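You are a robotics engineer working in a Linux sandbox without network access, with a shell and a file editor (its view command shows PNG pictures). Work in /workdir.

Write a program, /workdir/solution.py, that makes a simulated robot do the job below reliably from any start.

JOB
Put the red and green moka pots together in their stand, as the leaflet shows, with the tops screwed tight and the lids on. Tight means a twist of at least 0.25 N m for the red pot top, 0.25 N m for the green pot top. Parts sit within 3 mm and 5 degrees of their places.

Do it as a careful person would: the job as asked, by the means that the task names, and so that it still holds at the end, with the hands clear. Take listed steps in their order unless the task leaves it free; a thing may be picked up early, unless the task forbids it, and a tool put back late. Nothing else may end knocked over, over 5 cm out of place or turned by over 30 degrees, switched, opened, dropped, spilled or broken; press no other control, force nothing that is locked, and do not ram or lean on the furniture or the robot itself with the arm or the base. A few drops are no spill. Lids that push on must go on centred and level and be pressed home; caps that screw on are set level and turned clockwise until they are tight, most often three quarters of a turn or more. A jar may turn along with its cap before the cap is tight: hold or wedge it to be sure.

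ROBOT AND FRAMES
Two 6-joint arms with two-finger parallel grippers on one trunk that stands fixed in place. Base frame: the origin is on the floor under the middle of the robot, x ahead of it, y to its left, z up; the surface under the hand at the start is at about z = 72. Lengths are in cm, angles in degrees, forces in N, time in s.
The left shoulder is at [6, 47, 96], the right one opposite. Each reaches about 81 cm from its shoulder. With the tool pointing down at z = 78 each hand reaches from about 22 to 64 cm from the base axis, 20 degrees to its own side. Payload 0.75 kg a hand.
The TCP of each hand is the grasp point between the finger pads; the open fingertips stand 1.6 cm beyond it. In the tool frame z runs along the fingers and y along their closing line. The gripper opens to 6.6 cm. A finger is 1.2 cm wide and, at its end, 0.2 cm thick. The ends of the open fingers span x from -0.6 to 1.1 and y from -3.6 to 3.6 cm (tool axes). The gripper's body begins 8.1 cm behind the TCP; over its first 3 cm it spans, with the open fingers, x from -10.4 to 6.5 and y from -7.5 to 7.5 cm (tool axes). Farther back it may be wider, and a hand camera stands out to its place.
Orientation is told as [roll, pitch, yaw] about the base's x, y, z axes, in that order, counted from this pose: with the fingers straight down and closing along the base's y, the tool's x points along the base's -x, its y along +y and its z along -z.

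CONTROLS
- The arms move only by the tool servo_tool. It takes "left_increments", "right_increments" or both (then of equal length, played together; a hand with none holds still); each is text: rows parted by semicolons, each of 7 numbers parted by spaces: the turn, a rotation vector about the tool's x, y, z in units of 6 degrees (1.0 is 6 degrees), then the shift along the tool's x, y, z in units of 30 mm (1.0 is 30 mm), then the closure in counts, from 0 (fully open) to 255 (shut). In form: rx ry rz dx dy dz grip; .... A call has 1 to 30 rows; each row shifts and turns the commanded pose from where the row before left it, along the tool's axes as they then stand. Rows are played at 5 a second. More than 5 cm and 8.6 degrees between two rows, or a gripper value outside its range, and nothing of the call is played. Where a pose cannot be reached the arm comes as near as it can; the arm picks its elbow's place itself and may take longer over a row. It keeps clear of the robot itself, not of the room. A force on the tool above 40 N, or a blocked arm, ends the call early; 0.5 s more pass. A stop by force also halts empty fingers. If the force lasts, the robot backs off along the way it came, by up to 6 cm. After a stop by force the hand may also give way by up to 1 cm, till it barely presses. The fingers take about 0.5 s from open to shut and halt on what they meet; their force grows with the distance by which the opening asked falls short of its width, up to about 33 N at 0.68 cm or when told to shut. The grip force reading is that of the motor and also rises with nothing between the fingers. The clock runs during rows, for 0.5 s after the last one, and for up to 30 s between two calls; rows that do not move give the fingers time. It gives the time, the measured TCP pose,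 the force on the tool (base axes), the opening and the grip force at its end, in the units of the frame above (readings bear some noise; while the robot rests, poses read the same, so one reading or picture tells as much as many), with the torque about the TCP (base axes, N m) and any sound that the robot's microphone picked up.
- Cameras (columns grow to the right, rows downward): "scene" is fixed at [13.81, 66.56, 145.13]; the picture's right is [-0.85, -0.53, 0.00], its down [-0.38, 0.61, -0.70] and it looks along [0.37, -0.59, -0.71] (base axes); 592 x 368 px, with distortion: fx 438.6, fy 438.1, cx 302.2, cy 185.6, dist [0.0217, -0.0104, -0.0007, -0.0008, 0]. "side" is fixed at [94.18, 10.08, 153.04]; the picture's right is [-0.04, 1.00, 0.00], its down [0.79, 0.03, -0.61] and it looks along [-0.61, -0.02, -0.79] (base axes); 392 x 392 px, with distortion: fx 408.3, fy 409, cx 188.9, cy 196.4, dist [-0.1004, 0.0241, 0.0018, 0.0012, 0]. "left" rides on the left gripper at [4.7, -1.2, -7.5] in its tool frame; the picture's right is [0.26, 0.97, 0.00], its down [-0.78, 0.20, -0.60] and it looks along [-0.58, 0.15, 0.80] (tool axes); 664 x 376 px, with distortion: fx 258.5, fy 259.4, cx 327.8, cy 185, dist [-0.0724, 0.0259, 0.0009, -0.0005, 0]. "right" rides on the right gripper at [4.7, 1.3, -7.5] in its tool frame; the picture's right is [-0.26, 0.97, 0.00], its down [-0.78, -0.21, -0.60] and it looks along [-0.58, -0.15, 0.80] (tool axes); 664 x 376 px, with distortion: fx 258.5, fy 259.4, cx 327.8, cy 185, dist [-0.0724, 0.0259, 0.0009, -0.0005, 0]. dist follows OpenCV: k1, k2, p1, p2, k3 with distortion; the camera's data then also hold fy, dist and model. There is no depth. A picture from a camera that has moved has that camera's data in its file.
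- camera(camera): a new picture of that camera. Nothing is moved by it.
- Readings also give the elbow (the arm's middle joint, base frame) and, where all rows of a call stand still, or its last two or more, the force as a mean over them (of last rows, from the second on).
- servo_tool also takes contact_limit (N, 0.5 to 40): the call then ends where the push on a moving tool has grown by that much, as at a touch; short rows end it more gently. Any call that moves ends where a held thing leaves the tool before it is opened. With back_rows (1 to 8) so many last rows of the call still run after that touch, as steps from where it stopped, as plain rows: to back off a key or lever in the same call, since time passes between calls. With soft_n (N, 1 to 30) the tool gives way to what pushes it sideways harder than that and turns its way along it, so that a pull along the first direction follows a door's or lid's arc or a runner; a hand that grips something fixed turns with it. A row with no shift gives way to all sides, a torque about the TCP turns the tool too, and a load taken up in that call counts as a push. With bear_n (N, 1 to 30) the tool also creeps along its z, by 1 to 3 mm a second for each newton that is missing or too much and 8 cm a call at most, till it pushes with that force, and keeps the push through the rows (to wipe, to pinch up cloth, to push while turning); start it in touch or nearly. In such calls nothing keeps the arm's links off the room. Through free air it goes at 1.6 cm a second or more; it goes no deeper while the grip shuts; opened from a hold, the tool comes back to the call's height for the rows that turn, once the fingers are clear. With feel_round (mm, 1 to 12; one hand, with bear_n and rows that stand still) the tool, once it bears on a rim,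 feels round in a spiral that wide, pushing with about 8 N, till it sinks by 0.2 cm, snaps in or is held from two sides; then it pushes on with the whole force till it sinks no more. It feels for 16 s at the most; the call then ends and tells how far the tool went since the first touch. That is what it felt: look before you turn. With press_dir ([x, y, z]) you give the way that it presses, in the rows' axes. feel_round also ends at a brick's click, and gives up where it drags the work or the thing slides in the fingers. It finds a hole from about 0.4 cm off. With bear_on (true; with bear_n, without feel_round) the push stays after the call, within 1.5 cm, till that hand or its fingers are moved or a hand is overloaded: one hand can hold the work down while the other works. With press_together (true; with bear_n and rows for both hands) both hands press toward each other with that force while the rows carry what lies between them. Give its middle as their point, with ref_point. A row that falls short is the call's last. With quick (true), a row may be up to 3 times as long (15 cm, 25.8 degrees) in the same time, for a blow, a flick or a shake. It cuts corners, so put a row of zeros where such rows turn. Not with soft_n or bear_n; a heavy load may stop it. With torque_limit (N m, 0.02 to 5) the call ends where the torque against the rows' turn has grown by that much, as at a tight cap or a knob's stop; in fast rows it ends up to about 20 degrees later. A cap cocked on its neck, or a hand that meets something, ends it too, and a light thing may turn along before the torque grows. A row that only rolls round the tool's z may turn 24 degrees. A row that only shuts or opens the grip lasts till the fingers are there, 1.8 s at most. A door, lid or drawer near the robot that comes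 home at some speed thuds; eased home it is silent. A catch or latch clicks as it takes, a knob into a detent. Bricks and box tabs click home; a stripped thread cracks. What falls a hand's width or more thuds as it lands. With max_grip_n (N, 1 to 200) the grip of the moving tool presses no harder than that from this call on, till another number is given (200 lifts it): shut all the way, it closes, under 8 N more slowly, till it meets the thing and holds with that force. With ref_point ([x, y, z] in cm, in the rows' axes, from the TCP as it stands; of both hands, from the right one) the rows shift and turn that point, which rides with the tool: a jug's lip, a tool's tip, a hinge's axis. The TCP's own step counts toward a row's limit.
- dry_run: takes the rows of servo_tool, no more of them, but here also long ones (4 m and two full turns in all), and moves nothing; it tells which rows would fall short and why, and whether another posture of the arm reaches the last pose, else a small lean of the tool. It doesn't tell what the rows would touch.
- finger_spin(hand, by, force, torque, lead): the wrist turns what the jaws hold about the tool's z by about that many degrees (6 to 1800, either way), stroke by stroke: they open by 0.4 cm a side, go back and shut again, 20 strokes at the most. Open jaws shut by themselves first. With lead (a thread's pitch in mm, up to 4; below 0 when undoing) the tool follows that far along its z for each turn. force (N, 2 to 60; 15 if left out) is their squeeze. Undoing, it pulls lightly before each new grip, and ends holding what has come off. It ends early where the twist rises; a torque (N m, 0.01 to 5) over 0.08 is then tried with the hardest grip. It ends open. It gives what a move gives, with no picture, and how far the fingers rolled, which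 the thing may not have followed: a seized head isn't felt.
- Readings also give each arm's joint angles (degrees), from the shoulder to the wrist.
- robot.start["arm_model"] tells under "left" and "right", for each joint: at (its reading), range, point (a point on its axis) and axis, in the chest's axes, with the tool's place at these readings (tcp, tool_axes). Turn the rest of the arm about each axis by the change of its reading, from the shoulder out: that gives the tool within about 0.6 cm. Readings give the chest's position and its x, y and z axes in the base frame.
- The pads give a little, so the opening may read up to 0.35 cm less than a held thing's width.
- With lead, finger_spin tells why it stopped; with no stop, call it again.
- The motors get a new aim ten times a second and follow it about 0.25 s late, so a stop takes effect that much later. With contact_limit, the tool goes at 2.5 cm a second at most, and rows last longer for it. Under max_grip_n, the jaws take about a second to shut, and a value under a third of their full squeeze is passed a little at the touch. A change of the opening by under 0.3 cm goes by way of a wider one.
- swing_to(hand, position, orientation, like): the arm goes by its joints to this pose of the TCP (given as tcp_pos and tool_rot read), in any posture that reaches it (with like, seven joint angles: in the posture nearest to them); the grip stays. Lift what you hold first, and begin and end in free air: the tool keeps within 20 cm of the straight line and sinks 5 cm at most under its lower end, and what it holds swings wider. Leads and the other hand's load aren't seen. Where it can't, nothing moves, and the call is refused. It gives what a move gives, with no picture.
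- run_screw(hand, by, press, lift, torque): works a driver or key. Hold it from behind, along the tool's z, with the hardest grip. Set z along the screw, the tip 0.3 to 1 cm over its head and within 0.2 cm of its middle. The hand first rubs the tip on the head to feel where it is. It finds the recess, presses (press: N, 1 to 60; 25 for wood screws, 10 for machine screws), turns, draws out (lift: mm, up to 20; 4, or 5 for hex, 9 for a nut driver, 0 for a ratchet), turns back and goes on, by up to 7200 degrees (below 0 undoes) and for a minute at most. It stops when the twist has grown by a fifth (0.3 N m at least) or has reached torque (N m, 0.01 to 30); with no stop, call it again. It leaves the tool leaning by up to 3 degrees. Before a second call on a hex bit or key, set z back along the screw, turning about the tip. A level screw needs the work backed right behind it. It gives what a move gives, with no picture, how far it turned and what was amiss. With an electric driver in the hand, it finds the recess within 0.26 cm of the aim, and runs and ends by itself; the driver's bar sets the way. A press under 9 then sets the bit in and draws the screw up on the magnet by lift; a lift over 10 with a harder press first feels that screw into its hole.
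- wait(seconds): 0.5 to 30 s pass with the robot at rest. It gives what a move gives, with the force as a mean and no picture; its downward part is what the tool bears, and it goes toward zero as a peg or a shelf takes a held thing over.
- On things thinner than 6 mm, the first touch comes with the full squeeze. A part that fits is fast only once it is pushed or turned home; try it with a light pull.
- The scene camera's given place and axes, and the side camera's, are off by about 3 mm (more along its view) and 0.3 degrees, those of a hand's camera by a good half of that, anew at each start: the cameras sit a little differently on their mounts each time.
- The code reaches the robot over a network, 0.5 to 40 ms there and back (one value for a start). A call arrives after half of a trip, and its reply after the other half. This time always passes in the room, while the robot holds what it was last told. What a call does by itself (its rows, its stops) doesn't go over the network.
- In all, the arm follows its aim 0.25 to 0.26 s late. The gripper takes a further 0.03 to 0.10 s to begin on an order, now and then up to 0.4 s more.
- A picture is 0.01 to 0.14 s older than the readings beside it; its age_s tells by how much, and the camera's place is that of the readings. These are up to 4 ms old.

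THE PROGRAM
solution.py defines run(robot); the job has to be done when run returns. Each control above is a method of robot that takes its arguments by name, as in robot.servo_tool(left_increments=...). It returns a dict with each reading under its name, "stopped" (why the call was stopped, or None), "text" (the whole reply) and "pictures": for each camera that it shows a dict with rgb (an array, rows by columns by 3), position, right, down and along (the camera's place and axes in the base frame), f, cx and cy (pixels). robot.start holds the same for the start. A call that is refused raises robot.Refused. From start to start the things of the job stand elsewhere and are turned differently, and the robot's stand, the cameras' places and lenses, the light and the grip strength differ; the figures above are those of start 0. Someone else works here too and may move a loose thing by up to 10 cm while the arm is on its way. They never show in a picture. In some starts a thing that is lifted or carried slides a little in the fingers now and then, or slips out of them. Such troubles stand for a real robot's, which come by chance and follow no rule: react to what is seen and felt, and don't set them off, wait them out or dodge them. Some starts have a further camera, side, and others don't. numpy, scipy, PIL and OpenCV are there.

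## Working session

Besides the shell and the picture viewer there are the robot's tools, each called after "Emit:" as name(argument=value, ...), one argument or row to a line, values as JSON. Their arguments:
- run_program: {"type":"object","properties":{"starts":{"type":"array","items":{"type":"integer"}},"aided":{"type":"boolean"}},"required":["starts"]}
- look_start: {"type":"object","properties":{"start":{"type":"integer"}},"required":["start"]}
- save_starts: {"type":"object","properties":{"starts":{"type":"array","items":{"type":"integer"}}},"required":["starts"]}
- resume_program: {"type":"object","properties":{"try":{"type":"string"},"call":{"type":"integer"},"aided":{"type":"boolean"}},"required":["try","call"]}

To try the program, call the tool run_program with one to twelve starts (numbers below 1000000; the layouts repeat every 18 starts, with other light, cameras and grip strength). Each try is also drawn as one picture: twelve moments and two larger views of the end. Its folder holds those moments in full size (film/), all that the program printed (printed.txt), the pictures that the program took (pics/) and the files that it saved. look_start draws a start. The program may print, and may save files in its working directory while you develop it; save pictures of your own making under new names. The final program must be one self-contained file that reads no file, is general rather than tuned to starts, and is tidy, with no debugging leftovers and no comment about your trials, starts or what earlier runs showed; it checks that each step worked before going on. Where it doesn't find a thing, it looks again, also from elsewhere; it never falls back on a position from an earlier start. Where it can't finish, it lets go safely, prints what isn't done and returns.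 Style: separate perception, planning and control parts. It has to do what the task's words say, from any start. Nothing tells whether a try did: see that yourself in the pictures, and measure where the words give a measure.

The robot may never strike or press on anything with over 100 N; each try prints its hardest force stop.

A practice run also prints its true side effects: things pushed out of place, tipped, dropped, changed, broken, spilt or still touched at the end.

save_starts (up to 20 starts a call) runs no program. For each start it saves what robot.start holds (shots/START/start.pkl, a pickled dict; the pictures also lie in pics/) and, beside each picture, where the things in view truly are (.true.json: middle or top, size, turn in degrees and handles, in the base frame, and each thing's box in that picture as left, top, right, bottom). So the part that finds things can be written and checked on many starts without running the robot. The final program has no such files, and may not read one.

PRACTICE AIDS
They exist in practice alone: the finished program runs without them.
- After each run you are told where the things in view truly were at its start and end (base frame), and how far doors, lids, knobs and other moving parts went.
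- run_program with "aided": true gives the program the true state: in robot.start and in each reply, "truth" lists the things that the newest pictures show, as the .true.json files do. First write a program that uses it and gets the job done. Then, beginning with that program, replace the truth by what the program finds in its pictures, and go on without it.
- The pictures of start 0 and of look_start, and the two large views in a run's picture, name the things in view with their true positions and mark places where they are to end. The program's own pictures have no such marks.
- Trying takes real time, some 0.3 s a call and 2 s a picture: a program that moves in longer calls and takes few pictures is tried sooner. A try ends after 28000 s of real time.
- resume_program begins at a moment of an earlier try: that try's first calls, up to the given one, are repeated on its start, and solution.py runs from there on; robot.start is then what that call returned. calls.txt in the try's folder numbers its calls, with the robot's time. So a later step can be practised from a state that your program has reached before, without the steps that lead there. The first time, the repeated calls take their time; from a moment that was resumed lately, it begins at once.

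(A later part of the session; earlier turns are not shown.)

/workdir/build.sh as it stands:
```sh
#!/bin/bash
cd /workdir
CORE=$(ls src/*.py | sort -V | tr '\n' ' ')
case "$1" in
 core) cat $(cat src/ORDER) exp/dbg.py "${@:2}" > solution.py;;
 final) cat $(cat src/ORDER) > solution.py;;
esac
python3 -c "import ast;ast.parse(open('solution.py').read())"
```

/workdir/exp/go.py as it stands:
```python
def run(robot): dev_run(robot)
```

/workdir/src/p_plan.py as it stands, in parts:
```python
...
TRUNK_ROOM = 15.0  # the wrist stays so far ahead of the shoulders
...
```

```bash
cd /workdir && cut -c1-200 runs/042_start172/log.txt; sed -n '1,45p' runs/042_start172/trace.txt | cut -c1-170
```

```text
== step at call 350 t 442 real 0
pick large funnel left lean -135 yaw 20 cost 75.7 spot [28.49  0.37 73.31] RIGHTS hand tilt 44 stance 80
  settle True 1 [-0.03 -0.08 -4.22] [-0.15 -0.14 -0.15]
  sink left 3.64 11 [0.04 0.04] p [27.94 23.96 78.86] F [0.0, 1.5, 3.4] M [0.18, 0.01, 0.09] w 6.21 0.0
  rise 9 [-0.08  0.05  3.39] 
!! SETBACK 1 the fingers met something on their way to the large funnel | lost large funnel
  locate large funnel False 4 pics to 4 [28.46 24.59 78.48] ([28.2, 24.3, 75.9], 180)
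  locate large funnel False 22 pics to 26 [28.46 24.59 78.48] ([28.2, 24.3, 75.9], 180)
  locate_fallen large funnel True 26 pics to 26 [28.37 24.57 75.95] tilt 178 ([28.2, 24.3, 75.9], 180)
== step at call 429 t 560 real 67
pick large funnel left lean -135 yaw 270 cost 75.9 spot [28.49  0.37 73.31] RIGHTS hand tilt 45 stance 80
  settle True 1 [ 0.05 -0.1  -4.26] [-0.15 -0.09 -0.12]
  sink left 0.08 11 [ 0.02 -0.06] p [28.27 23.93 75.4 ] F [-3.6, 5.8, 4.2] M [0.22, 0.08, 0.11] w 6.21 0.0
  grip (0.0, 20) p [28.34 23.84 75.33] F [-1.9, 4.7, 2.7] M [0.07, 0.07, 0.1] w 4.1 17.9 
  rise 5 [-0.13  0.06  1.48] 
== step at call 451 t 595 real 84
  settle True 8 [ 0.01 -0.01 -0.74] [ 0.05 -0.05 -0.12]
  sink left 0.80 8 [-0.05  0.17] p [28.89  0.85 76.57] F [1.5, -15.5, 10.5] M [0.38, 0.02, 0.1] w 4.1 18.2
  grip (6.6,) p [28.92  0.79 76.49] F [-1.9, 5.5, 3.5] M [0.21, -0.01, 0.1] w 6.57 0.0 
!! SETBACK 2 the left hand didn't get where it was sent | lost None
== step at call 474 t 620 real 102
pick large funnel left lean -81 yaw 270 cost 59.9 spot [42.2  26.53 73.31] RIGHTS hand tilt 19 stance 66
  settle True 0 [ 0.01  0.05 -4.26] [-0.   -0.03  0.16]
  sink left -0.05 13 [ 0.08 -0.1 ] p [30.1   2.72 76.4 ] F [-4.6, 7.1, 4.7] M [0.2, 0.16, -0.07] w 6.18 0.0
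  grip (0.0, 20) p [30.05  2.5  76.39] F [0.4, -0.5, 3.2] M [0.14, 0.09, -0.1] w 0.02 0.0 
  grip (1.62,) p [30.05  2.47 76.4 ] F [-3.7, 5.1, 2.3] M [-0.04, -0.15, 0.02] w 1.6 0.0 
  rise 10 [-0.06 -0.02  3.87] 
!! SETBACK 3 the fingers missed the large funnel | lost large funnel
  locate large funnel False 22 pics to 50 [27.05 -1.93 76.41] ([27.3, -1.1, 74.7], 65)
  locate_fallen large funnel True 22 pics to 50 [27.73 -0.79 74.98] tilt 65 ([27.3, -1.1, 74.7], 65)
== step at call 547 t 721 real 167
pick large funnel left lean -36 yaw 170 cost 7.0 spot None RIGHTS hand tilt 30 stance 0
  settle True 2 [-0.04  0.01 -4.37] [0.19 0.15 0.12]
  sink left 0.08 13 [ 0.09 -0.1 ] p [29.2   1.74 77.03] F [-4.9, 6.9, 4.7] M [0.11, 0.18, -0.17] w 6.17 0.0
  grip (0.0, 20) p [29.24  1.52 77.01] F [-3.3, 4.6, 2.5] M [0.04, -0.17, 0.02] w 4.65 18.9 
  rise 6 [ 0.02 -0.03  1.85] 
== step at call 573 t 761 real 185
  [52 #225] measure_hold/measure_hold large funnel [35.05 11.76 82.41] d [-0.    0.05  0.  ] tilt [ 0.3 -0. ] sup 0.56 seen 0.75  | true [34.8 11.5 82. ] off [0.25 0.26 0.41] t2 y-144.0
    grasp [-2.91 -0.04  5.29] [33.7 -0.1]
  [52 #225] line_up/measure_base large boiler [41.42 17.36 74.82] d [-0.11  0.07  0.02] tilt [0. 0.] sup 0.89 seen 0.69  | true [41.1 16.9 74.7] off [0.32 0.46 0.12] t0 y-88.0
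  settle True 3 [ 0.01  0.   -2.81] [-0.26 -0.47 -0.02]
  sink left -0.02 12 [ 0.14 -0.03] p [41.59 16.69 82.57] F [-11.4, 11.4, 1.5] M [0.02, -0.04, 0.0] w 4.65 19.0
  [53 #242] check_stand/measure_stand stand [41.77 11.23 73.27] d [-0.08 -0.03 -0.04] tilt [0. 0.] sup 0.96 seen 0.13  | true [41.4 10.8 73.2] off [0.37 0.43 0.07] t0 y-87.0
  grip (6.25,) p [41.41 16.73 82.24] F [1.8, -3.2, 2.4] M [0.22, 0.13, 0.07] w 6.26 0.2 
  rise 5 [-0.06  0.11  1.06] 
  [54 #251] put_in_place/let_go large funnel [41.28 17.19 75.98] d [ 0.04 -0.23  0.17] tilt [0.8 0.4] sup 0.71 seen 1.00  | true [41.1 16.8 75.7] off [0.18 0.39 0.28] t0 y-142.0
== step at call 601 t 787 real 204
1 servo_tool right rows 18 {} p [29.61, -48.28, 99.59] rot [-5.2, 1.3, 2.8] F [8.5, 1.2, 1.8] M [-0.07, -0.2, -0.02] w 6.58 0.2 []
2 servo_tool left rows 19 {} p [27.85, 24.19, 80.62] rot [-0.4, -43.7, 60.5] F [-1.2, 2.0, 3.1] M [0.2, 0.02, 0.13] w 6.21 0.0 []
3 servo_tool left rows 2 {} p [27.5, 24.2, 79.29] rot [0.3, -43.4, 60.2] F [-1.3, 4.4, 3.9] M [0.25, -0.06, 0.04] w 6.21 0.1 []
4 servo_tool left rows 1 {} p [27.5, 24.04, 79.24] rot [0.3, -43.2, 60.3] F [-1.1, 7.2, 3.7] M [-0.04, -0.04, -0.1] w 6.21 0.1 []
5 servo_tool left rows 1 {} p [27.49, 23.88, 78.92] rot [-0.1, -42.8, 60.4] F [0.1, 1.7, 3.7] M [0.1, 0.06, 0.08] w 6.21 0.1 []
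6 servo_tool left rows 1 {} p [27.48, 23.92, 78.74] rot [-0.3, -43.0, 60.8] F [-0.4, -0.1, 3.6] M [0.24, -0.01, 0.1] w 6.21 0.0 []
7 servo_tool left rows 1 {} p [27.47, 23.92, 78.73] rot [-0.3, -43.0, 60.8] F [0.0, 0.2, 4.0] M [0.19, 0.02, 0.13] w 6.21 0.2 []
8 servo_tool left rows 1 {} p [27.47, 23.92, 78.72] rot [-0.3, -42.9, 60.8] F [0.5, -0.4, 2.6] M [0.19, 0.03, 0.13] w 6.21 0.1 []
9 servo_tool left rows 1 {} p [27.46, 23.92, 78.71] rot [-0.3, -42.9, 60.8] F [-0.7, -0.5, 3.9] M [0.2, 0.01, 0.14] w 6.21 0.2 []
10 servo_tool left rows 1 {} p [27.46, 23.92, 78.7] rot [-0.3, -42.9, 60.8] F [0.3, 0.1, 2.9] M [0.19, 0.01, 0.12] w 6.21 0.1 []
11 servo_tool left rows 1 {} p [27.45, 23.93, 78.69] rot [-0.3, -43.0, 60.8] F [-0.2, -0.1, 3.9] M [0.19, 0.01, 0.12] w 6.21 0.1 []
12 servo_tool left rows 1 {} p [27.45, 23.93, 78.68] rot [-0.3, -43.0, 60.7] F [-0.5, 0.0, 2.8] M [0.19, 0.03, 0.13] w 6.21 0.1 []
13 servo_tool left rows 1 {} p [27.44, 23.93, 78.68] rot [-0.3, -43.0, 60.7] F [-0.3, 0.6, 4.2] M [0.18, 0.01, 0.14] w 6.21 0.1 []
14 servo_tool left rows 1 {} p [27.44, 23.93, 78.67] rot [-0.3, -43.0, 60.7] F [-0.6, 0.9, 3.4] M [0.16, 0.02, 0.15] w 6.21 0.1 []
15 servo_tool left rows 1 {} p [27.43, 23.93, 78.66] rot [-0.3, -43.0, 60.7] F [0.0, 1.5, 3.4] M [0.18, 0.01, 0.09] w 6.21 0.0 []
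16 servo_tool left rows 1 {} p [27.46, 23.9, 78.68] rot [-0.4, -43.1, 60.6] F [-0.1, -2.2, -2.1] M [0.05, -0.01, -0.01] w 6.21 0.1 []
17 servo_tool left rows 1 {} p [27.4, 23.94, 78.69] rot [0.1, -43.1, 60.2] F [2.5, -4.0, -5.8] M [-0.24, -0.02, -0.14] w 6.21 0.1 []
18 servo_tool left rows 1 {} p [27.36, 23.98, 79.17] rot [0.3, -43.2, 60.1] F [0.9, -3.0, -7.2] M [-0.25, -0.02, -0.14] w 6.21 0.0 []
19 servo_tool left rows 1 {} p [27.41, 23.93, 79.66] rot [0.3, -43.2, 59.9] F [0.6, -1.7, -6.7] M [-0.24, -0.01, -0.13] w 6.21 0.0 []
20 servo_tool left rows 1 {} p [27.49, 23.8, 80.13] rot [-0.5, -42.9, 60.6] F [3.1, -5.9, -6.5] M [-0.23, 0.01, -0.13] w 6.21 0.1 []
21 servo_tool left rows 1 {} p [27.45, 23.83, 80.63] rot [-0.8, -42.8, 61.1] F [2.3, -6.4, -6.8] M [-0.26, -0.04, -0.14] w 6.21 0.1 []
22 servo_tool left rows 1 {} p [27.38, 24.06, 80.99] rot [0.1, -43.2, 60.3] F [0.5, -4.3, -6.3] M [-0.26, -0.04, -0.14] w 6.21 0.0 []
23 servo_tool left rows 1 {} p [27.36, 24.07, 81.55] rot [0.2, -43.3, 60.3] F [2.2, -3.5, -5.6] M [-0.23, -0.03, -0.15] w 6.21 0.1 []
24 servo_tool left rows 1 {} p [27.35, 23.97, 82.02] rot [-0.2, -42.7, 60.9] F [2.8, -4.7, -5.6] M [-0.22, -0.03, -0.08] w 6.21 0.0 []
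26 servo_tool left rows 30 {} p [26.46, 23.97, 91.43] rot [0.0, 4.3, -109.4] F [-4.4, 7.1, -1.1] M [-0.23, -0.07, 0.06] w 6.21 0.1 []
27 servo_tool left rows 11 {} p [26.37, 23.96, 93.0] rot [1.3, 18.9, -161.9] F [4.5, -6.9, -1.2] M [0.19, 0.12, 0.13] w 6.21 0.0 []
29 servo_tool left rows 27 {} p [29.72, 24.0, 93.17] rot [0.1, 20.0, -3.2] F [7.3, -6.0, -1.9] M [0.17, 0.23, -0.13] w 6.21 0.2 []
31 servo_tool left rows 10 {} p [29.5, 25.02, 93.21] rot [0.3, 20.2, 37.2] F [5.7, -3.2, -2.3] M [0.03, 0.0, -0.09] w 6.21 0.1 []
33 servo_tool left rows 7 {} p [29.47, 18.23, 92.85] rot [0.7, 20.4, 30.0] F [-5.7, 6.1, -1.6] M [-0.1, -0.25, 0.02] w 6.21 0.0 []
35 servo_tool left rows 12 {} p [44.29, 25.24, 96.82] rot [0.4, 27.8, -26.1] F [-13.7, 6.5, -3.1] M [-0.18, -0.21, 0.02] w 6.21 0.0 []
37 servo_tool left rows 14 {} p [42.33, 30.35, 93.08] rot [-12.2, 11.1, 32.2] F [10.9, -3.4, -0.8] M [0.12, 0.23, -0.1] w 6.21 0.1 []
39 servo_tool left rows 12 {} p [36.23, 27.57, 97.25] rot [0.4, 15.8, 85.9] F [7.1, -2.4, -1.2] M [-0.05, -0.24, 0.02] w 6.21 0.0 []
41 servo_tool left rows 16 {} p [32.37, 10.71, 93.75] rot [15.1, 14.8, 13.4] F [-7.4, 10.4, -2.2] M [-0.24, -0.12, 0.06] w 6.21 0.0 []
43 servo_tool left rows 13 {} p [35.67, 10.75, 98.61] rot [10.3, 19.5, -43.0] F [-9.4, 13.1, -4.0] M [-0.25, -0.12, -0.04] w 6.21 0.1 []
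45 servo_tool left rows 8 {} p [35.34, 4.18, 97.86] rot [-0.3, 5.3, -52.5] F [6.5, -8.4, -0.1] M [0.26, 0.08, 0.02] w 6.21 0.2 []
47 servo_tool left rows 10 {} p [42.98, 17.44, 92.06] rot [-16.2, -11.3, -23.5] F [9.2, -6.0, -1.5] M [0.16, 0.21, -0.1] w 6.21 0.1 []
49 servo_tool left rows 15 {} p [39.53, 15.43, 92.73] rot [-15.4, 5.2, -93.1] F [-9.8, 9.4, -2.2] M [-0.2, -0.16, 0.07] w 6.21 0.0 []
51 servo_tool left rows 13 {} p [40.3, 23.05, 97.96] rot [-8.7, 9.6, -151.8] F [8.4, -8.0, 1.0] M [0.1, 0.21, 0.12] w 6.21 0.0 []
53 servo_tool left rows 14 {} p [38.27, 28.14, 95.02] rot [15.2, 13.1, -83.7] F [7.1, -6.4, -0.6] M [0.11, 0.21, 0.06] w 6.21 0.0 []
55 servo_tool left rows 16 {} p [41.61, 27.74, 92.0] rot [10.2, -15.5, -18.5] F [0.3, -0.3, 4.6] M [0.1, 0.23, 0.09] w 6.21 0.1 []
57 servo_tool left rows 12 {} p [30.28, 46.56, 99.8] rot [-1.0, -1.0, 2.0] F [7.8, -2.4, 2.1] M [0.07, -0.17, 0.02] w 6.21 0.0 []
58 servo_tool right rows 17 {} p [34.13, -12.11, 96.41] rot [-6.2, 30.5, 50.0] F [-12.1, -16.8, -3.1] M [0.23, -0.08, 0.06] w 6.58 0.0 []
60 servo_tool right rows 14 {} p [43.27, -8.21, 91.92] rot [6.9, 7.2, -6.0] F [13.9, 13.1, 0.9] M [-0.04, 0.21, 0.06] w 6.58 0.0 []
62 servo_tool right rows 12 {} p [36.01, -3.87, 96.13] rot [0.2, 8.8, -57.7] F [10.8, 14.4, 2.7] M [-0.2, 0.1, 0.07] w 6.58 0.0 []
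64 servo_tool right rows 15 {} p [24.36, -2.81, 92.94] rot [-20.1, 11.4, 4.7] F [-8.0, -18.6, -2.9] M [0.23, -0.06, -0.01] w 6.58 0.1 []
```

```bash
cd /workdir && awk '$1>=116 && $1<=128' runs/042_start172/trace.txt | cut -c1-250; grep -l "didn't get where" runs/03[0-9]*/printed.txt runs/040*/printed.txt
```

```text
116 servo_tool left rows 1 {} p [28.37, 0.69, 76.48] rot [1.4, 33.9, -121.3] F [-5.4, 17.5, 6.0] M [0.02, 0.1, 0.03] w 4.1 18.0 []
117 servo_tool left rows 1 {} p [28.38, 0.68, 76.48] rot [1.5, 33.8, -121.2] F [-3.0, 6.6, 6.0] M [0.28, 0.13, 0.13] w 4.1 18.4 []
118 servo_tool left rows 1 {} p [28.4, 0.67, 76.47] rot [1.5, 33.9, -121.2] F [-3.6, 9.6, 6.9] M [0.33, 0.15, 0.14] w 4.1 17.5 []
119 servo_tool left rows 1 {} p [28.34, 0.6, 76.38] rot [2.1, 34.0, -121.1] F [1.5, -15.5, 10.5] M [0.38, 0.02, 0.1] w 4.1 18.2 []
120 servo_tool left rows 1 {} p [28.35, 0.59, 76.38] rot [2.2, 34.0, -121.1] F [-2.9, 6.0, 8.0] M [0.26, 0.11, 0.1] w 4.1 18.3 []
121 servo_tool left rows 1 {'max_grip_n': 200} p [28.36, 0.54, 76.3] rot [2.3, 33.9, -121.1] F [-1.9, 5.5, 3.5] M [0.21, -0.01, 0.1] w 6.57 0.0 []
122 servo_tool left rows 12 {} p [28.21, 0.25, 77.11] rot [2.4, 34.0, -120.9] F [-4.4, 17.5, 2.9] M [-0.24, -0.08, -0.15] w 6.57 0.1 []
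124 servo_tool left rows 17 {} p [28.2, 0.24, 77.12] rot [2.4, 34.0, -120.9] F [-4.8, 15.5, 2.7] M [-0.22, -0.09, -0.09] w 6.57 0.0 []
125 servo_tool left rows 18 {} p [29.52, 2.17, 81.99] rot [-0.2, -19.5, -121.3] F [1.2, -1.5, 3.2] M [0.18, 0.12, -0.09] w 6.18 0.1 []
126 servo_tool left rows 2 {} p [29.78, 2.3, 80.79] rot [-0.2, -19.6, -121.5] F [1.4, -1.9, 3.4] M [0.16, 0.13, -0.09] w 6.18 0.1 []
127 servo_tool left rows 1 {} p [29.78, 2.3, 80.38] rot [-0.3, -19.5, -121.4] F [-1.1, -0.6, 3.3] M [0.2, 0.12, -0.12] w 6.18 0.0 []
128 servo_tool left rows 1 {} p [29.77, 2.35, 80.0] rot [-0.2, -19.6, -121.4] F [0.7, -1.4, 2.1] M [0.22, 0.16, -0.14] w 6.18 0.2 []
runs/034_start122/printed.txt
runs/034_start123/printed.txt
runs/034_start124/printed.txt
runs/034_start125/printed.txt
runs/034_start126/printed.txt
runs/034_start127/printed.txt
runs/040_start172/printed.txt
```

```bash
cd /workdir && ./build.sh core exp/j1.py exp/go.py; cp -r src src_1737
```

```text
(no output)
```

Emit:
run_program(
  starts=[173,174,175,176,178,179,180,181,182,185,188,190],
  aided=true,
)

```text
start 173: the program ran to its end; ended at 1122 s after 1145 calls; force stops 0; side effects: none; picture: runs/043_start173/film.png
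truly, at the start (base frame, cm): pot stand middle [45.5, 17.0, 74.4], turned -90.0 degrees; large boiler middle [34.0, 30.7, 76.3], turned -90.0 degrees; large filled funnel middle [56.5, 12.0, 75.9], turned -90.0 degrees; large gasket middle [34.0, 12.5, 73.6], turned -90.0 degrees; large filter plate middle [56.5, 31.0, 74.5], turned -90.0 degrees; red pot lid middle [33.9, 42.9, 74.7], turned -44.0 degrees; small boiler middle [36.6, 4.9, 75.9], turned 8.0 degrees; small filled funnel middle [59.7, 20.2, 75.5], turned 51.0 degrees; small gasket middle [34.9, 20.6, 73.6], turned -72.0 degrees; small filter plate middle [56.5, 3.0, 74.5], turned -90.0 degrees; green pot lid middle [36.9, -4.3, 74.7], turned 160.0 degrees; red pot top middle [53.5, 40.6, 76.9], turned -87.0 degrees; green pot top middle [46.6, -4.0, 76.4], turned -180.0 degrees; moka parts board middle [45.0, 17.0, 73.4], turned -90.0 degrees; walnut divider middle [37.7, -22.5, 73.0], turned -90.0 degrees; moka leaflet middle [77.1, 17.4, 85.3], turned -88.0 degrees
truly, at the end (base frame, cm): pot stand middle [45.3, 16.9, 74.4], turned -91.0 degrees; large boiler middle [45.6, 22.8, 77.8], turned 67.0 degrees; large gasket middle [45.5, 22.7, 81.0], turned 84.0 degrees; large filter plate middle [45.6, 22.7, 81.8], turned 48.0 degrees; red pot lid middle [45.6, 22.7, 87.9], turned -67.0 degrees; small boiler middle [45.2, 10.9, 77.4], turned -179.0 degrees; small filled funnel middle [45.2, 10.9, 77.9], turned -139.0 degrees; small gasket middle [45.2, 10.9, 80.2], turned 79.0 degrees; small filter plate middle [45.2, 10.9, 81.0], turned 79.0 degrees; green pot lid middle [45.2, 10.9, 86.1], turned 175.0 degrees; red pot top middle [45.6, 24.4, 83.3], turned -92.0 degrees; green pot top middle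 [45.1, 12.5, 82.0], turned -87.0 degrees; yellow bar cloth middle [35.4, 55.4, 74.1]; red napkin middle [51.1, 54.2, 73.6]; walnut divider middle [37.7, -22.5, 73.0], turned -90.0 degrees; moka parts board middle [45.0, 17.0, 73.4], turned -90.0 degrees
Setback: the large gasket didn't go in
Setback: the small plate doesn't sit right
Both pots are put together.
calls 1145 pics 91 t 1122.2 real 1076

start 174: the program ran to its end; ended at 1144 s after 1068 calls; force stops 0; side effects: none; picture: runs/043_start174/film.png
truly, at the start (base frame, cm): pot stand middle [43.9, 7.2, 74.4], turned -90.0 degrees; large boiler middle [32.4, 20.9, 76.3], turned -90.0 degrees; large filled funnel middle [57.2, 14.0, 75.9], turned 171.0 degrees; large gasket middle [40.8, -10.1, 73.6], turned -40.0 degrees; large filter plate middle [54.9, 21.2, 74.5], turned -90.0 degrees; red pot lid middle [36.0, 31.0, 74.7], turned 109.0 degrees; small boiler middle [29.3, -2.8, 75.9], turned 117.0 degrees; small filled funnel middle [56.6, 28.3, 75.5], turned 125.0 degrees; small gasket middle [32.4, 11.7, 73.6], turned -90.0 degrees; small filter plate middle [54.9, -6.8, 74.5], turned -90.0 degrees; green pot lid middle [31.8, -14.6, 74.7], turned 30.0 degrees; red pot top middle [46.4, 26.0, 76.9], turned 74.0 degrees; green pot top middle [51.3, -14.7, 76.4], turned 145.0 degrees; walnut divider middle [37.7, -32.5, 73.0], turned -90.0 degrees; walnut divider middle [55.0, -32.5, 73.0], turned -90.0 degrees; moka parts board middle [43.4, 7.2, 73.4], turned -90.0 degrees
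truly, at the end (base frame, cm): pot stand middle [40.5, 7.8, 74.4], turned -90.0 degrees; large boiler middle [40.6, 13.7, 77.8], turned -88.0 degrees; large filled funnel middle [40.6, 13.7, 78.3], turned 155.0 degrees; large gasket middle [40.5, 13.7, 81.0], turned 72.0 degrees; large filter plate middle [40.5, 13.6, 81.8], turned -113.0 degrees; red pot lid middle [40.5, 13.7, 87.9], turned 98.0 degrees; small boiler middle [40.5, 1.8, 77.4], turned 14.0 degrees; small filled funnel middle [40.5, 1.8, 77.9], turned 7.0 degrees; small gasket middle [40.5, 1.8, 80.2], turned 131.0 degrees; small filter plate middle [40.5, 1.8, 81.0], turned -166.0 degrees; green pot lid middle [40.5, 1.8, 86.1], turned 34.0 degrees; red pot top middle [40.5, 15.3, 83.3], turned -88.0 degrees; green pot top middle [40.4, 3.4, 82.0], turned -87.0 degrees; yellow bar cloth middle [35.4, 45.4, 74.1]; walnut divider middle [37.7, -32.5, 73.0], turned -90.0 degrees; red napkin middle [51.1, 44.2, 73.6]
Setback: the small boiler isn't where it was
Both pots are put together.
calls 1068 pics 96 t 1143.5 real 1173

start 175: the program ran to its end; ended at 1113 s after 1104 calls; force stops 0; side effects: none; picture: runs/043_start175/film.png
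truly, at the start (base frame, cm): pot stand middle [40.8, 12.3, 74.4], turned -91.0 degrees; large boiler middle [29.4, 26.1, 76.3], turned -91.0 degrees; large filled funnel middle [54.1, 9.7, 75.9], turned -165.0 degrees; large gasket middle [29.2, 7.9, 73.6], turned -91.0 degrees; large filter plate middle [51.9, 26.2, 74.5], turned -91.0 degrees; red pot lid middle [29.5, 35.4, 74.7], turned -91.0 degrees; small boiler middle [29.1, -1.3, 75.9], turned -91.0 degrees; small filled funnel middle [49.7, -11.1, 75.5], turned 79.0 degrees; small gasket middle [29.3, 16.9, 73.6], turned -91.0 degrees; small filter plate middle [51.6, -1.8, 74.5], turned -91.0 degrees; green pot lid middle [29.1, -10.6, 74.7], turned -91.0 degrees; red pot top middle [38.7, 36.0, 76.9], turned 107.0 degrees; green pot top middle [41.0, -6.0, 76.4], turned 149.0 degrees; moka parts board middle [40.3, 12.3, 73.4], turned -91.0 degrees; yellow bar cloth middle [30.3, 50.5, 74.1]; red napkin middle [46.1, 49.3, 73.6]
truly, at the end (base frame, cm): pot stand middle [40.6, 12.5, 74.4], turned -93.0 degrees; large boiler middle [41.0, 18.6, 77.8], turned -99.0 degrees; large filled funnel middle [41.0, 18.6, 78.3], turned -179.0 degrees; large gasket middle [41.0, 18.6, 81.0], turned -87.0 degrees; large filter plate middle [41.0, 18.6, 81.8], turned -123.0 degrees; red pot lid middle [41.0, 18.6, 87.9], turned -104.0 degrees; small boiler middle [40.5, 6.4, 77.4], turned -97.0 degrees; small filled funnel middle [40.4, 6.4, 77.9], turned 57.0 degrees; small gasket middle [40.4, 6.4, 80.2], turned -132.0 degrees; small filter plate middle [40.5, 6.3, 81.0], turned -123.0 degrees; green pot lid middle [40.5, 6.4, 86.1], turned -72.0 degrees; red pot top middle [41.0, 20.2, 83.3], turned -90.0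 degrees; green pot top middle [40.5, 8.0, 82.0], turned -91.0 degrees; yellow bar cloth middle [30.3, 50.5, 74.1]; red napkin middle [46.1, 49.3, 73.6]; walnut divider middle [32.7, -27.5, 73.0], turned -90.0 degrees
Both pots are put together.
calls 1104 pics 85 t 1113.0 real 1031

start 176: the program ran to its end; ended at 1190 s after 1184 calls; force stops 0; side effects: none; picture: runs/043_start176/film.png
truly, at the start (base frame, cm): pot stand middle [47.6, 11.9, 74.4], turned 86.0 degrees; large boiler middle [34.0, 30.7, 76.3], turned -90.0 degrees; large filled funnel middle [57.7, 38.7, 75.9], turned -178.0 degrees; large gasket middle [34.0, 12.5, 73.6], turned -90.0 degrees; large filter plate middle [56.5, 31.0, 74.5], turned -90.0 degrees; red pot lid middle [34.8, 40.7, 74.7], turned 116.0 degrees; small boiler middle [36.1, 2.2, 75.9], turned -13.0 degrees; small filled funnel middle [43.2, 26.7, 75.5], turned 115.0 degrees; small gasket middle [31.7, 23.2, 73.6], turned -118.0 degrees; small filter plate middle [56.5, 3.0, 74.5], turned -90.0 degrees; green pot lid middle [34.0, -6.0, 74.7], turned -90.0 degrees; red pot top middle [47.5, 40.0, 76.9], turned 54.0 degrees; green pot top middle [51.9, -5.4, 76.4], turned -18.0 degrees; walnut divider middle [37.7, -22.5, 73.0], turned -90.0 degrees; moka parts board middle [45.0, 17.0, 73.4], turned -90.0 degrees; walnut divider middle [55.0, -22.5, 73.0], turned -90.0 degrees
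truly, at the end (base frame, cm): pot stand middle [45.7, 12.9, 74.4], turned 86.0 degrees; large boiler middle [45.3, 7.1, 77.8], turned -133.0 degrees; large filled funnel middle [45.4, 7.1, 78.3], turned 115.0 degrees; large gasket middle [45.4, 7.1, 81.0], turned -119.0 degrees; large filter plate middle [45.4, 7.0, 81.8], turned -155.0 degrees; red pot lid middle [45.3, 7.0, 87.9], turned 104.0 degrees; small boiler middle [46.1, 18.9, 77.4], turned 134.0 degrees; small filled funnel middle [46.1, 18.9, 77.9], turned -95.0 degrees; small gasket middle [46.1, 18.8, 80.2], turned 43.0 degrees; small filter plate middle [46.0, 18.9, 81.0], turned 80.0 degrees; green pot lid middle [46.1, 18.8, 86.1], turned -64.0 degrees; red pot top middle [45.1, 5.5, 83.3], turned 84.0 degrees; green pot top middle [46.0, 17.3, 82.0], turned 89.0 degrees; yellow bar cloth middle [35.4, 55.4, 74.1]; red napkin middle [51.1, 54.2, 73.6]; walnut divider middle [37.7, -22.5, 73.0], turned -90.0 degrees
Setback: the large gasket didn't go in
Setback: the small gasket didn't go in
Setback: the small plate didn't go in
Setback: the small plate doesn't sit right
Both pots are put together.
calls 1184 pics 97 t 1189.7 real 1094

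start 178: the program ran to its end; ended at 992 s after 999 calls; force stops 0; side effects: none; picture: runs/043_start178/film.png
truly, at the start (base frame, cm): pot stand middle [40.2, 22.9, 74.4], turned -90.0 degrees; large boiler middle [28.6, 36.6, 76.3], turned -90.0 degrees; large filled funnel middle [53.8, 20.0, 75.9], turned 148.0 degrees; large gasket middle [29.8, 19.0, 73.6], turned -122.0 degrees; large filter plate middle [51.1, 37.0, 74.5], turned -90.0 degrees; red pot lid middle [28.4, 48.2, 74.7], turned 149.0 degrees; small boiler middle [30.3, 10.3, 75.9], turned -32.0 degrees; small filled funnel middle [54.1, 27.0, 75.5], turned -178.0 degrees; small gasket middle [28.6, 27.4, 73.6], turned -90.0 degrees; small filter plate middle [51.3, 9.0, 74.5], turned -90.0 degrees; green pot lid middle [29.8, -1.1, 74.7], turned -18.0 degrees; red pot top middle [41.5, 45.5, 76.9], turned 125.0 degrees; green pot top middle [42.7, 5.1, 76.4], turned 106.0 degrees; moka parts board middle [39.7, 22.9, 73.4], turned -90.0 degrees; red napkin middle [46.1, 59.2, 73.6]; yellow bar cloth middle [30.4, 60.4, 74.1]
truly, at the end (base frame, cm): pot stand middle [39.2, 23.1, 74.4], turned -86.0 degrees; large boiler middle [38.7, 29.0, 77.8], turned -116.0 degrees; large filled funnel middle [38.8, 29.0, 78.3], turned 124.0 degrees; large gasket middle [38.8, 29.0, 81.0], turned -139.0 degrees; large filter plate middle [38.8, 29.1, 81.8], turned -134.0 degrees; red pot lid middle [38.8, 29.0, 87.9], turned 118.0 degrees; small boiler middle [39.7, 17.1, 77.4], turned -19.0 degrees; small filled funnel middle [39.7, 17.1, 77.9], turned 158.0 degrees; small gasket middle [39.7, 17.1, 80.2], turned -100.0 degrees; small filter plate middle [39.8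, 17.1, 81.0], turned -102.0 degrees; green pot lid middle [39.7, 17.1, 86.1], turned 4.0 degrees; red pot top middle [38.6, 30.6, 83.3], turned -85.0 degrees; green pot top middle [39.6, 18.7, 82.0], turned -86.0 degrees; yellow bar cloth middle [30.4, 60.4, 74.1]; red napkin middle [46.1, 59.2, 73.6]; moka parts board middle [39.7, 22.9, 73.4], turned -90.0 degrees
Both pots are put together.
calls 999 pics 84 t 991.6 real 906

start 179: the program ran to its end; ended at 1226 s after 1181 calls; force stops 1, the hardest at 40 N; side effects: none; picture: runs/043_start179/film.png
truly, at the start (base frame, cm): pot stand middle [44.9, 6.9, 74.4], turned -91.0 degrees; large boiler middle [33.5, 20.8, 76.3], turned -91.0 degrees; large filled funnel middle [53.4, -13.9, 75.9], turned 26.0 degrees; large gasket middle [32.3, -0.5, 73.6], turned 74.0 degrees; large filter plate middle [56.0, 20.8, 74.5], turned -91.0 degrees; red pot lid middle [33.7, 30.1, 74.7], turned -91.0 degrees; small boiler middle [30.3, -8.8, 75.9], turned -180.0 degrees; small filled funnel middle [55.6, 27.1, 75.5], turned 107.0 degrees; small gasket middle [32.9, 9.7, 73.6], turned -174.0 degrees; small filter plate middle [55.7, -7.2, 74.5], turned -91.0 degrees; green pot lid middle [30.5, -16.5, 74.7], turned -2.0 degrees; red pot top middle [44.5, 29.0, 76.9], turned 104.0 degrees; green pot top middle [43.9, -10.3, 76.4], turned 51.0 degrees; walnut divider middle [37.7, -32.5, 73.0], turned -90.0 degrees; moka parts board middle [44.4, 6.9, 73.4], turned -91.0 degrees; walnut divider middle [55.0, -32.5, 73.0], turned -90.0 degrees
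truly, at the end (base frame, cm): pot stand middle [42.1, 9.1, 74.4], turned -90.0 degrees; large boiler middle [42.3, 15.2, 77.8], turned -102.0 degrees; large filled funnel middle [42.3, 15.1, 78.3], turned 8.0 degrees; large gasket middle [42.3, 15.1, 81.0], turned 34.0 degrees; large filter plate middle [42.3, 15.0, 81.8], turned -124.0 degrees; red pot lid middle [42.3, 15.2, 87.9], turned -100.0 degrees; small boiler middle [42.2, 3.1, 77.4], turned -85.0 degrees; small filled funnel middle [42.1, 3.1, 77.9], turned 149.0 degrees; small gasket middle [42.1, 3.1, 80.2], turned -148.0 degrees; green pot lid middle [42.2, 3.1, 86.1], turned 41.0 degrees; red pot top middle [42.3, 16.7, 83.3], turned -88.0 degrees; green pot top middle [42.1, 4.7, 81.9], turned -88.0 degrees; yellow bar cloth middle [35.3, 45.5, 74.1]; walnut divider middle [37.7, -32.5, 73.0], turned -90.0 degrees; red napkin middle [51.1, 44.3, 73.6]; walnut divider middle [55.0, -32.5, 73.0], turned -90.0 degrees
Both pots are put together.
calls 1181 pics 88 t 1226.3 real 1119

start 180: the program ran to its end; ended at 1144 s after 1077 calls; force stops 1, the hardest at 40 N; side effects: none; picture: runs/043_start180/film.png
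truly, at the start (base frame, cm): pot stand middle [44.9, 9.1, 74.4], turned -90.0 degrees; large boiler middle [33.3, 22.7, 76.3], turned -90.0 degrees; large filled funnel middle [57.7, 32.9, 75.9], turned -165.0 degrees; large gasket middle [33.4, 4.5, 73.6], turned -90.0 degrees; large filter plate middle [55.8, 23.1, 74.5], turned -90.0 degrees; red pot lid middle [31.0, 32.5, 74.7], turned -89.0 degrees; small boiler middle [36.0, -4.4, 75.9], turned -176.0 degrees; small filled funnel middle [55.4, -13.8, 75.5], turned 5.0 degrees; small gasket middle [33.3, 13.5, 73.6], turned -90.0 degrees; small filter plate middle [55.9, -4.9, 74.5], turned -90.0 degrees; green pot lid middle [35.3, -14.2, 74.7], turned 121.0 degrees; red pot top middle [45.8, 30.1, 76.9], turned -180.0 degrees; green pot top middle [46.1, -11.9, 76.4], turned -180.0 degrees; moka parts board middle [44.4, 9.1, 73.4], turned -90.0 degrees; walnut divider middle [37.7, -32.5, 73.0], turned -90.0 degrees; yellow bar cloth middle [35.3, 45.5, 74.1]
truly, at the end (base frame, cm): pot stand middle [42.0, 9.9, 74.4], turned -89.0 degrees; large boiler middle [41.9, 15.8, 77.8], turned -109.0 degrees; large filled funnel middle [41.9, 15.8, 78.3], turned 147.0 degrees; large gasket middle [41.9, 15.8, 81.0], turned -151.0 degrees; large filter plate middle [41.8, 15.7, 81.8], turned -133.0 degrees; red pot lid middle [41.9, 15.8, 87.9], turned -100.0 degrees; small boiler middle [42.2, 4.0, 77.4], turned 120.0 degrees; small filled funnel middle [42.2, 4.1, 77.9], turned -63.0 degrees; small gasket middle [42.2, 4.1, 80.2], turned 128.0 degrees; small filter plate middle [42.2, 4.1, 81.0], turned -179.0 degrees; green pot lid middle [42.3, 4.0, 86.1], turned 157.0 degrees; red pot top middle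 [41.9, 17.4, 83.3], turned -88.0 degrees; green pot top middle [42.1, 5.6, 82.0], turned -88.0 degrees; yellow bar cloth middle [35.3, 45.5, 74.1]; walnut divider middle [37.7, -32.5, 73.0], turned -90.0 degrees; red napkin middle [51.1, 44.3, 73.6]
Both pots are put together.
calls 1077 pics 87 t 1143.5 real 1181

start 181: the program ran to its end; ended at 1145 s after 1145 calls; force stops 0; side effects: none; picture: runs/043_start181/film.png
truly, at the start (base frame, cm): pot stand middle [43.9, 7.4, 74.4], turned -89.0 degrees; large boiler middle [32.2, 20.9, 76.3], turned -89.0 degrees; large filled funnel middle [54.5, -15.8, 75.9], turned 42.0 degrees; large gasket middle [29.8, -1.4, 73.6], turned -141.0 degrees; large filter plate middle [54.7, 21.6, 74.5], turned -89.0 degrees; red pot lid middle [32.1, 30.2, 74.7], turned -89.0 degrees; small boiler middle [31.1, 13.6, 75.9], turned 177.0 degrees; small filled funnel middle [54.8, 12.6, 75.5], turned -89.0 degrees; small gasket middle [54.2, 6.1, 73.6], turned 34.0 degrees; small filter plate middle [55.1, -6.4, 74.5], turned -89.0 degrees; green pot lid middle [32.8, -15.8, 74.7], turned -89.0 degrees; red pot top middle [51.7, 32.7, 76.9], turned -6.0 degrees; green pot top middle [42.5, -9.5, 76.4], turned -22.0 degrees; moka parts board middle [43.4, 7.4, 73.4], turned -89.0 degrees; walnut divider middle [37.7, -32.5, 73.0], turned -90.0 degrees; yellow bar cloth middle [35.3, 45.5, 74.1]
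truly, at the end (base frame, cm): pot stand middle [40.3, 8.6, 74.4], turned -88.0 degrees; large boiler middle [40.1, 14.6, 77.8], turned 99.0 degrees; large filled funnel middle [40.0, 14.6, 78.3], turned -151.0 degrees; large gasket middle [40.0, 14.6, 81.0], turned 10.0 degrees; large filter plate middle [40.0, 14.6, 81.8], turned 56.0 degrees; red pot lid middle [40.0, 14.6, 87.9], turned -100.0 degrees; small boiler middle [40.4, 2.5, 77.4], turned -107.0 degrees; small filled funnel middle [40.4, 2.5, 77.9], turned -22.0 degrees; small gasket middle [40.4, 2.5, 80.2], turned 111.0 degrees; small filter plate middle [40.4, 2.5, 81.0], turned 7.0 degrees; green pot lid middle [40.4, 2.6, 86.1], turned -64.0 degrees; red pot top middle [40.1, 16.2, 83.3], turned -89.0 degrees; green pot top middle [40.3, 4.1, 82.0], turned -85.0 degrees; yellow bar cloth middle [35.3, 45.5, 74.1]; walnut divider middle [37.7, -32.5, 73.0], turned -90.0 degrees; red napkin middle [51.1, 44.3, 73.6]
Setback: the small gasket didn't go in
Both pots are put together.
calls 1145 pics 88 t 1144.6 real 1169

start 182: the program ran to its end; ended at 1325 s after 1307 calls; force stops 0; side effects: none; picture: runs/043_start182/film.png
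truly, at the start (base frame, cm): pot stand middle [43.0, -2.2, 74.4], turned 87.0 degrees; large boiler middle [32.6, 12.9, 76.3], turned -91.0 degrees; large filled funnel middle [57.3, -7.9, 75.9], turned 125.0 degrees; large gasket middle [36.6, 21.9, 73.6], turned -100.0 degrees; large filter plate middle [55.1, 13.0, 74.5], turned -91.0 degrees; red pot lid middle [41.7, 14.0, 74.7], turned -177.0 degrees; small boiler middle [31.1, -10.5, 75.9], turned -55.0 degrees; small filled funnel middle [51.7, 0.6, 75.5], turned -69.0 degrees; small gasket middle [30.4, 3.5, 73.6], turned 92.0 degrees; small filter plate middle [54.9, -15.0, 74.5], turned -91.0 degrees; green pot lid middle [30.4, -22.0, 74.7], turned -173.0 degrees; red pot top middle [56.2, 20.6, 76.9], turned 172.0 degrees; green pot top middle [50.5, -24.0, 76.4], turned -17.0 degrees; moka parts board middle [43.5, -0.9, 73.4], turned -91.0 degrees; walnut divider middle [37.7, -42.5, 73.0], turned -90.0 degrees; walnut divider middle [55.0, -42.5, 73.0], turned -90.0 degrees
truly, at the end (base frame, cm): pot stand middle [40.8, -0.8, 74.4], turned 82.0 degrees; large boiler middle [39.8, -6.8, 77.8], turned 59.0 degrees; large filled funnel middle [39.8, -6.8, 78.3], turned -67.0 degrees; large gasket middle [39.9, -6.8, 81.0], turned 72.0 degrees; large filter plate middle [39.9, -6.8, 81.8], turned 7.0 degrees; red pot lid middle [39.9, -6.8, 87.9], turned -162.0 degrees; small boiler middle [41.7, 5.0, 77.4], turned -177.0 degrees; small filled funnel middle [41.7, 5.0, 77.9], turned 157.0 degrees; small gasket middle [41.7, 4.9, 80.2], turned -65.0 degrees; small filter plate middle [41.6, 4.9, 81.0], turned 155.0 degrees; green pot lid middle [41.7, 4.9, 86.1], turned 176.0 degrees; red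 pot top middle [39.6, -8.3, 83.3], turned 81.0 degrees; green pot top middle [41.5, 3.4, 82.0], turned 81.0 degrees; walnut divider middle [37.7, -42.5, 73.0], turned -90.0 degrees; yellow bar cloth middle [35.4, 35.4, 74.1]; red napkin middle [51.1, 34.2, 73.6]
Setback: the small top didn't go in
Setback: the small top didn't go in
Both pots are put together.
calls 1307 pics 98 t 1325.3 real 1198

start 185: the program ran to its end; ended at 1201 s after 1195 calls; force stops 0; side effects: none; picture: runs/043_start185/film.png
truly, at the start (base frame, cm): pot stand middle [45.5, 7.0, 74.4], turned -90.0 degrees; large boiler middle [31.4, 20.1, 76.3], turned 159.0 degrees; large filled funnel middle [55.9, -16.6, 75.9], turned 112.0 degrees; large gasket middle [34.0, 2.5, 73.6], turned -90.0 degrees; large filter plate middle [56.5, 21.0, 74.5], turned -90.0 degrees; red pot lid middle [34.1, 32.3, 74.7], turned 124.0 degrees; small boiler middle [34.0, -6.7, 75.9], turned -90.0 degrees; small filled funnel middle [59.1, 13.6, 75.5], turned 97.0 degrees; small gasket middle [36.1, 9.9, 73.6], turned 104.0 degrees; small filter plate middle [56.5, -7.0, 74.5], turned -90.0 degrees; green pot lid middle [34.0, -16.0, 74.7], turned -90.0 degrees; red pot top middle [51.9, 30.2, 76.9], turned -45.0 degrees; green pot top middle [45.0, -11.7, 76.4], turned 77.0 degrees; moka parts board middle [45.0, 7.0, 73.4], turned -90.0 degrees; walnut divider middle [37.7, -32.5, 73.0], turned -90.0 degrees; walnut divider middle [55.0, -32.5, 73.0], turned -90.0 degrees
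truly, at the end (base frame, cm): pot stand middle [42.7, 9.5, 74.4], turned -92.0 degrees; large boiler middle [42.9, 15.3, 77.8], turned -34.0 degrees; large filled funnel middle [42.9, 15.4, 78.3], turned -42.0 degrees; large gasket middle [42.9, 15.4, 81.0], turned 41.0 degrees; large filter plate middle [42.9, 15.3, 81.8], turned 51.0 degrees; red pot lid middle [42.9, 15.3, 87.9], turned 110.0 degrees; small boiler middle [42.4, 3.6, 77.4], turned -21.0 degrees; small filled funnel middle [42.5, 3.5, 77.9], turned 133.0 degrees; small gasket middle [42.5, 3.6, 80.2], turned 103.0 degrees; small filter plate middle [42.4, 3.6, 81.0], turned -26.0 degrees; green pot lid middle [42.5, 3.6, 86.1], turned -44.0 degrees; red pot top middle [42.9, 16.9, 83.3], turned -91.0 degrees; green pot top middle [42.4, 5.1, 82.0], turned -89.0 degrees; yellow bar cloth middle [35.4, 45.4, 74.1]; walnut divider middle [37.7, -32.5, 73.0], turned -90.0 degrees; red napkin middle [51.1, 44.2, 73.6]
Setback: the small gasket doesn't sit right
Both pots are put together.
calls 1195 pics 94 t 1201.3 real 1080

start 188: the program ran to its end; ended at 1476 s after 1517 calls; force stops 0; side effects: none; picture: runs/043_start188/film.png
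truly, at the start (base frame, cm): pot stand middle [46.1, 8.0, 74.4], turned -90.0 degrees; large boiler middle [36.1, 19.8, 76.3], turned -71.0 degrees; large filled funnel middle [57.2, 3.0, 75.9], turned -90.0 degrees; large gasket middle [34.7, 3.4, 73.6], turned -90.0 degrees; large filter plate middle [57.1, 22.0, 74.5], turned -90.0 degrees; red pot lid middle [34.9, 28.4, 74.7], turned 3.0 degrees; small boiler middle [31.1, -3.2, 75.9], turned -177.0 degrees; small filled funnel middle [55.1, 10.3, 75.5], turned 139.0 degrees; small gasket middle [36.6, -13.8, 73.6], turned 104.0 degrees; small filter plate middle [57.2, -6.0, 74.5], turned -90.0 degrees; green pot lid middle [58.7, -13.1, 74.7], turned -25.0 degrees; red pot top middle [45.2, 30.9, 76.9], turned 37.0 degrees; green pot top middle [47.3, -13.0, 76.4], turned -180.0 degrees; moka parts board middle [45.6, 8.0, 73.4], turned -90.0 degrees; walnut divider middle [37.7, -32.5, 73.0], turned -90.0 degrees; yellow bar cloth middle [35.4, 45.4, 74.1]
truly, at the end (base frame, cm): pot stand middle [44.2, 10.4, 74.4], turned -90.0 degrees; large boiler middle [44.2, 16.3, 77.8], turned 86.0 degrees; large filled funnel middle [44.2, 16.3, 78.3], turned 61.0 degrees; large gasket middle [44.2, 16.3, 81.0], turned 45.0 degrees; large filter plate middle [44.2, 16.3, 81.8], turned 45.0 degrees; red pot lid middle [44.2, 16.3, 87.9], turned -3.0 degrees; small boiler middle [44.2, 4.5, 77.4], turned 24.0 degrees; small filled funnel middle [44.2, 4.5, 77.9], turned -51.0 degrees; small gasket middle [44.1, 4.5, 80.2], turned -40.0 degrees; small filter plate middle [44.1, 4.4, 81.0], turned 114.0 degrees; green pot lid middle [44.2, 4.5, 86.1], turned -4.0 degrees; red pot top middle [44.3, 17.9, 83.3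], turned -92.0 degrees; green pot top middle [44.2, 6.0, 81.9], turned -89.0 degrees; yellow bar cloth middle [35.4, 45.4, 74.1]; walnut divider middle [37.7, -32.5, 73.0], turned -90.0 degrees; red napkin middle [51.1, 44.2, 73.6]
Setback: the small plate doesn't sit right
Setback: the small plate didn't go in
Setback: the small plate didn't go in
Setback: the small plate didn't go in
Setback: the small plate didn't go in
Both pots are put together.
calls 1517 pics 119 t 1476.5 real 1372

start 190: the program ran to its end; ended at 1037 s after 1046 calls; force stops 0; side effects: none; picture: runs/043_start190/film.png
truly, at the start (base frame, cm): pot stand middle [41.5, 10.8, 74.4], turned -87.0 degrees; large boiler middle [30.5, 27.7, 76.3], turned -86.0 degrees; large filled funnel middle [53.8, 9.6, 75.9], turned 49.0 degrees; large gasket middle [31.4, 7.4, 73.6], turned -157.0 degrees; large filter plate middle [51.5, 26.0, 74.5], turned -90.0 degrees; red pot lid middle [31.0, 37.9, 74.7], turned -152.0 degrees; small boiler middle [29.0, -1.7, 75.9], turned -90.0 degrees; small filled funnel middle [52.4, 32.5, 75.5], turned -85.0 degrees; small gasket middle [27.0, 16.5, 73.6], turned -165.0 degrees; small filter plate middle [51.5, -2.0, 74.5], turned -90.0 degrees; green pot lid middle [26.4, -12.0, 74.7], turned 67.0 degrees; red pot top middle [41.6, 33.0, 76.9], turned 180.0 degrees; green pot top middle [41.6, -9.0, 76.4], turned 180.0 degrees; moka parts board middle [40.0, 12.0, 73.4], turned -90.0 degrees; walnut divider middle [32.7, -27.5, 73.0], turned -90.0 degrees; walnut divider middle [50.0, -27.5, 73.0], turned -90.0 degrees
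truly, at the end (base frame, cm): pot stand middle [41.1, 10.9, 74.4], turned -85.0 degrees; large boiler middle [40.5, 16.9, 77.8], turned -104.0 degrees; large filled funnel middle [40.5, 17.0, 78.3], turned 29.0 degrees; large gasket middle [40.5, 17.0, 81.0], turned 179.0 degrees; large filter plate middle [40.5, 17.1, 81.8], turned -127.0 degrees; red pot lid middle [40.5, 16.9, 87.9], turned -173.0 degrees; small boiler middle [41.6, 5.0, 77.4], turned 118.0 degrees; small filled funnel middle [41.5, 5.0, 77.9], turned 70.0 degrees; small gasket middle [41.6, 5.1, 80.2], turned 29.0 degrees; small filter plate middle [41.5, 5.1, 81.0], turned 108.0 degrees; green pot lid middle [41.6, 5.0, 86.1], turned 89.0 degrees; red pot top middle [40.3, 18.5, 83.3], turned -83.0 degrees; green pot top middle [41.4, 6.6, 82.0], turned -82.0 degrees; yellow bar cloth middle [30.4, 50.4, 74.1]; red napkin middle [46.1, 49.2, 73.6]; walnut divider middle [32.7, -27.5, 73.0], turned -90.0 degrees
Both pots are put together.
calls 1046 pics 88 t 1036.5 real 1075
```

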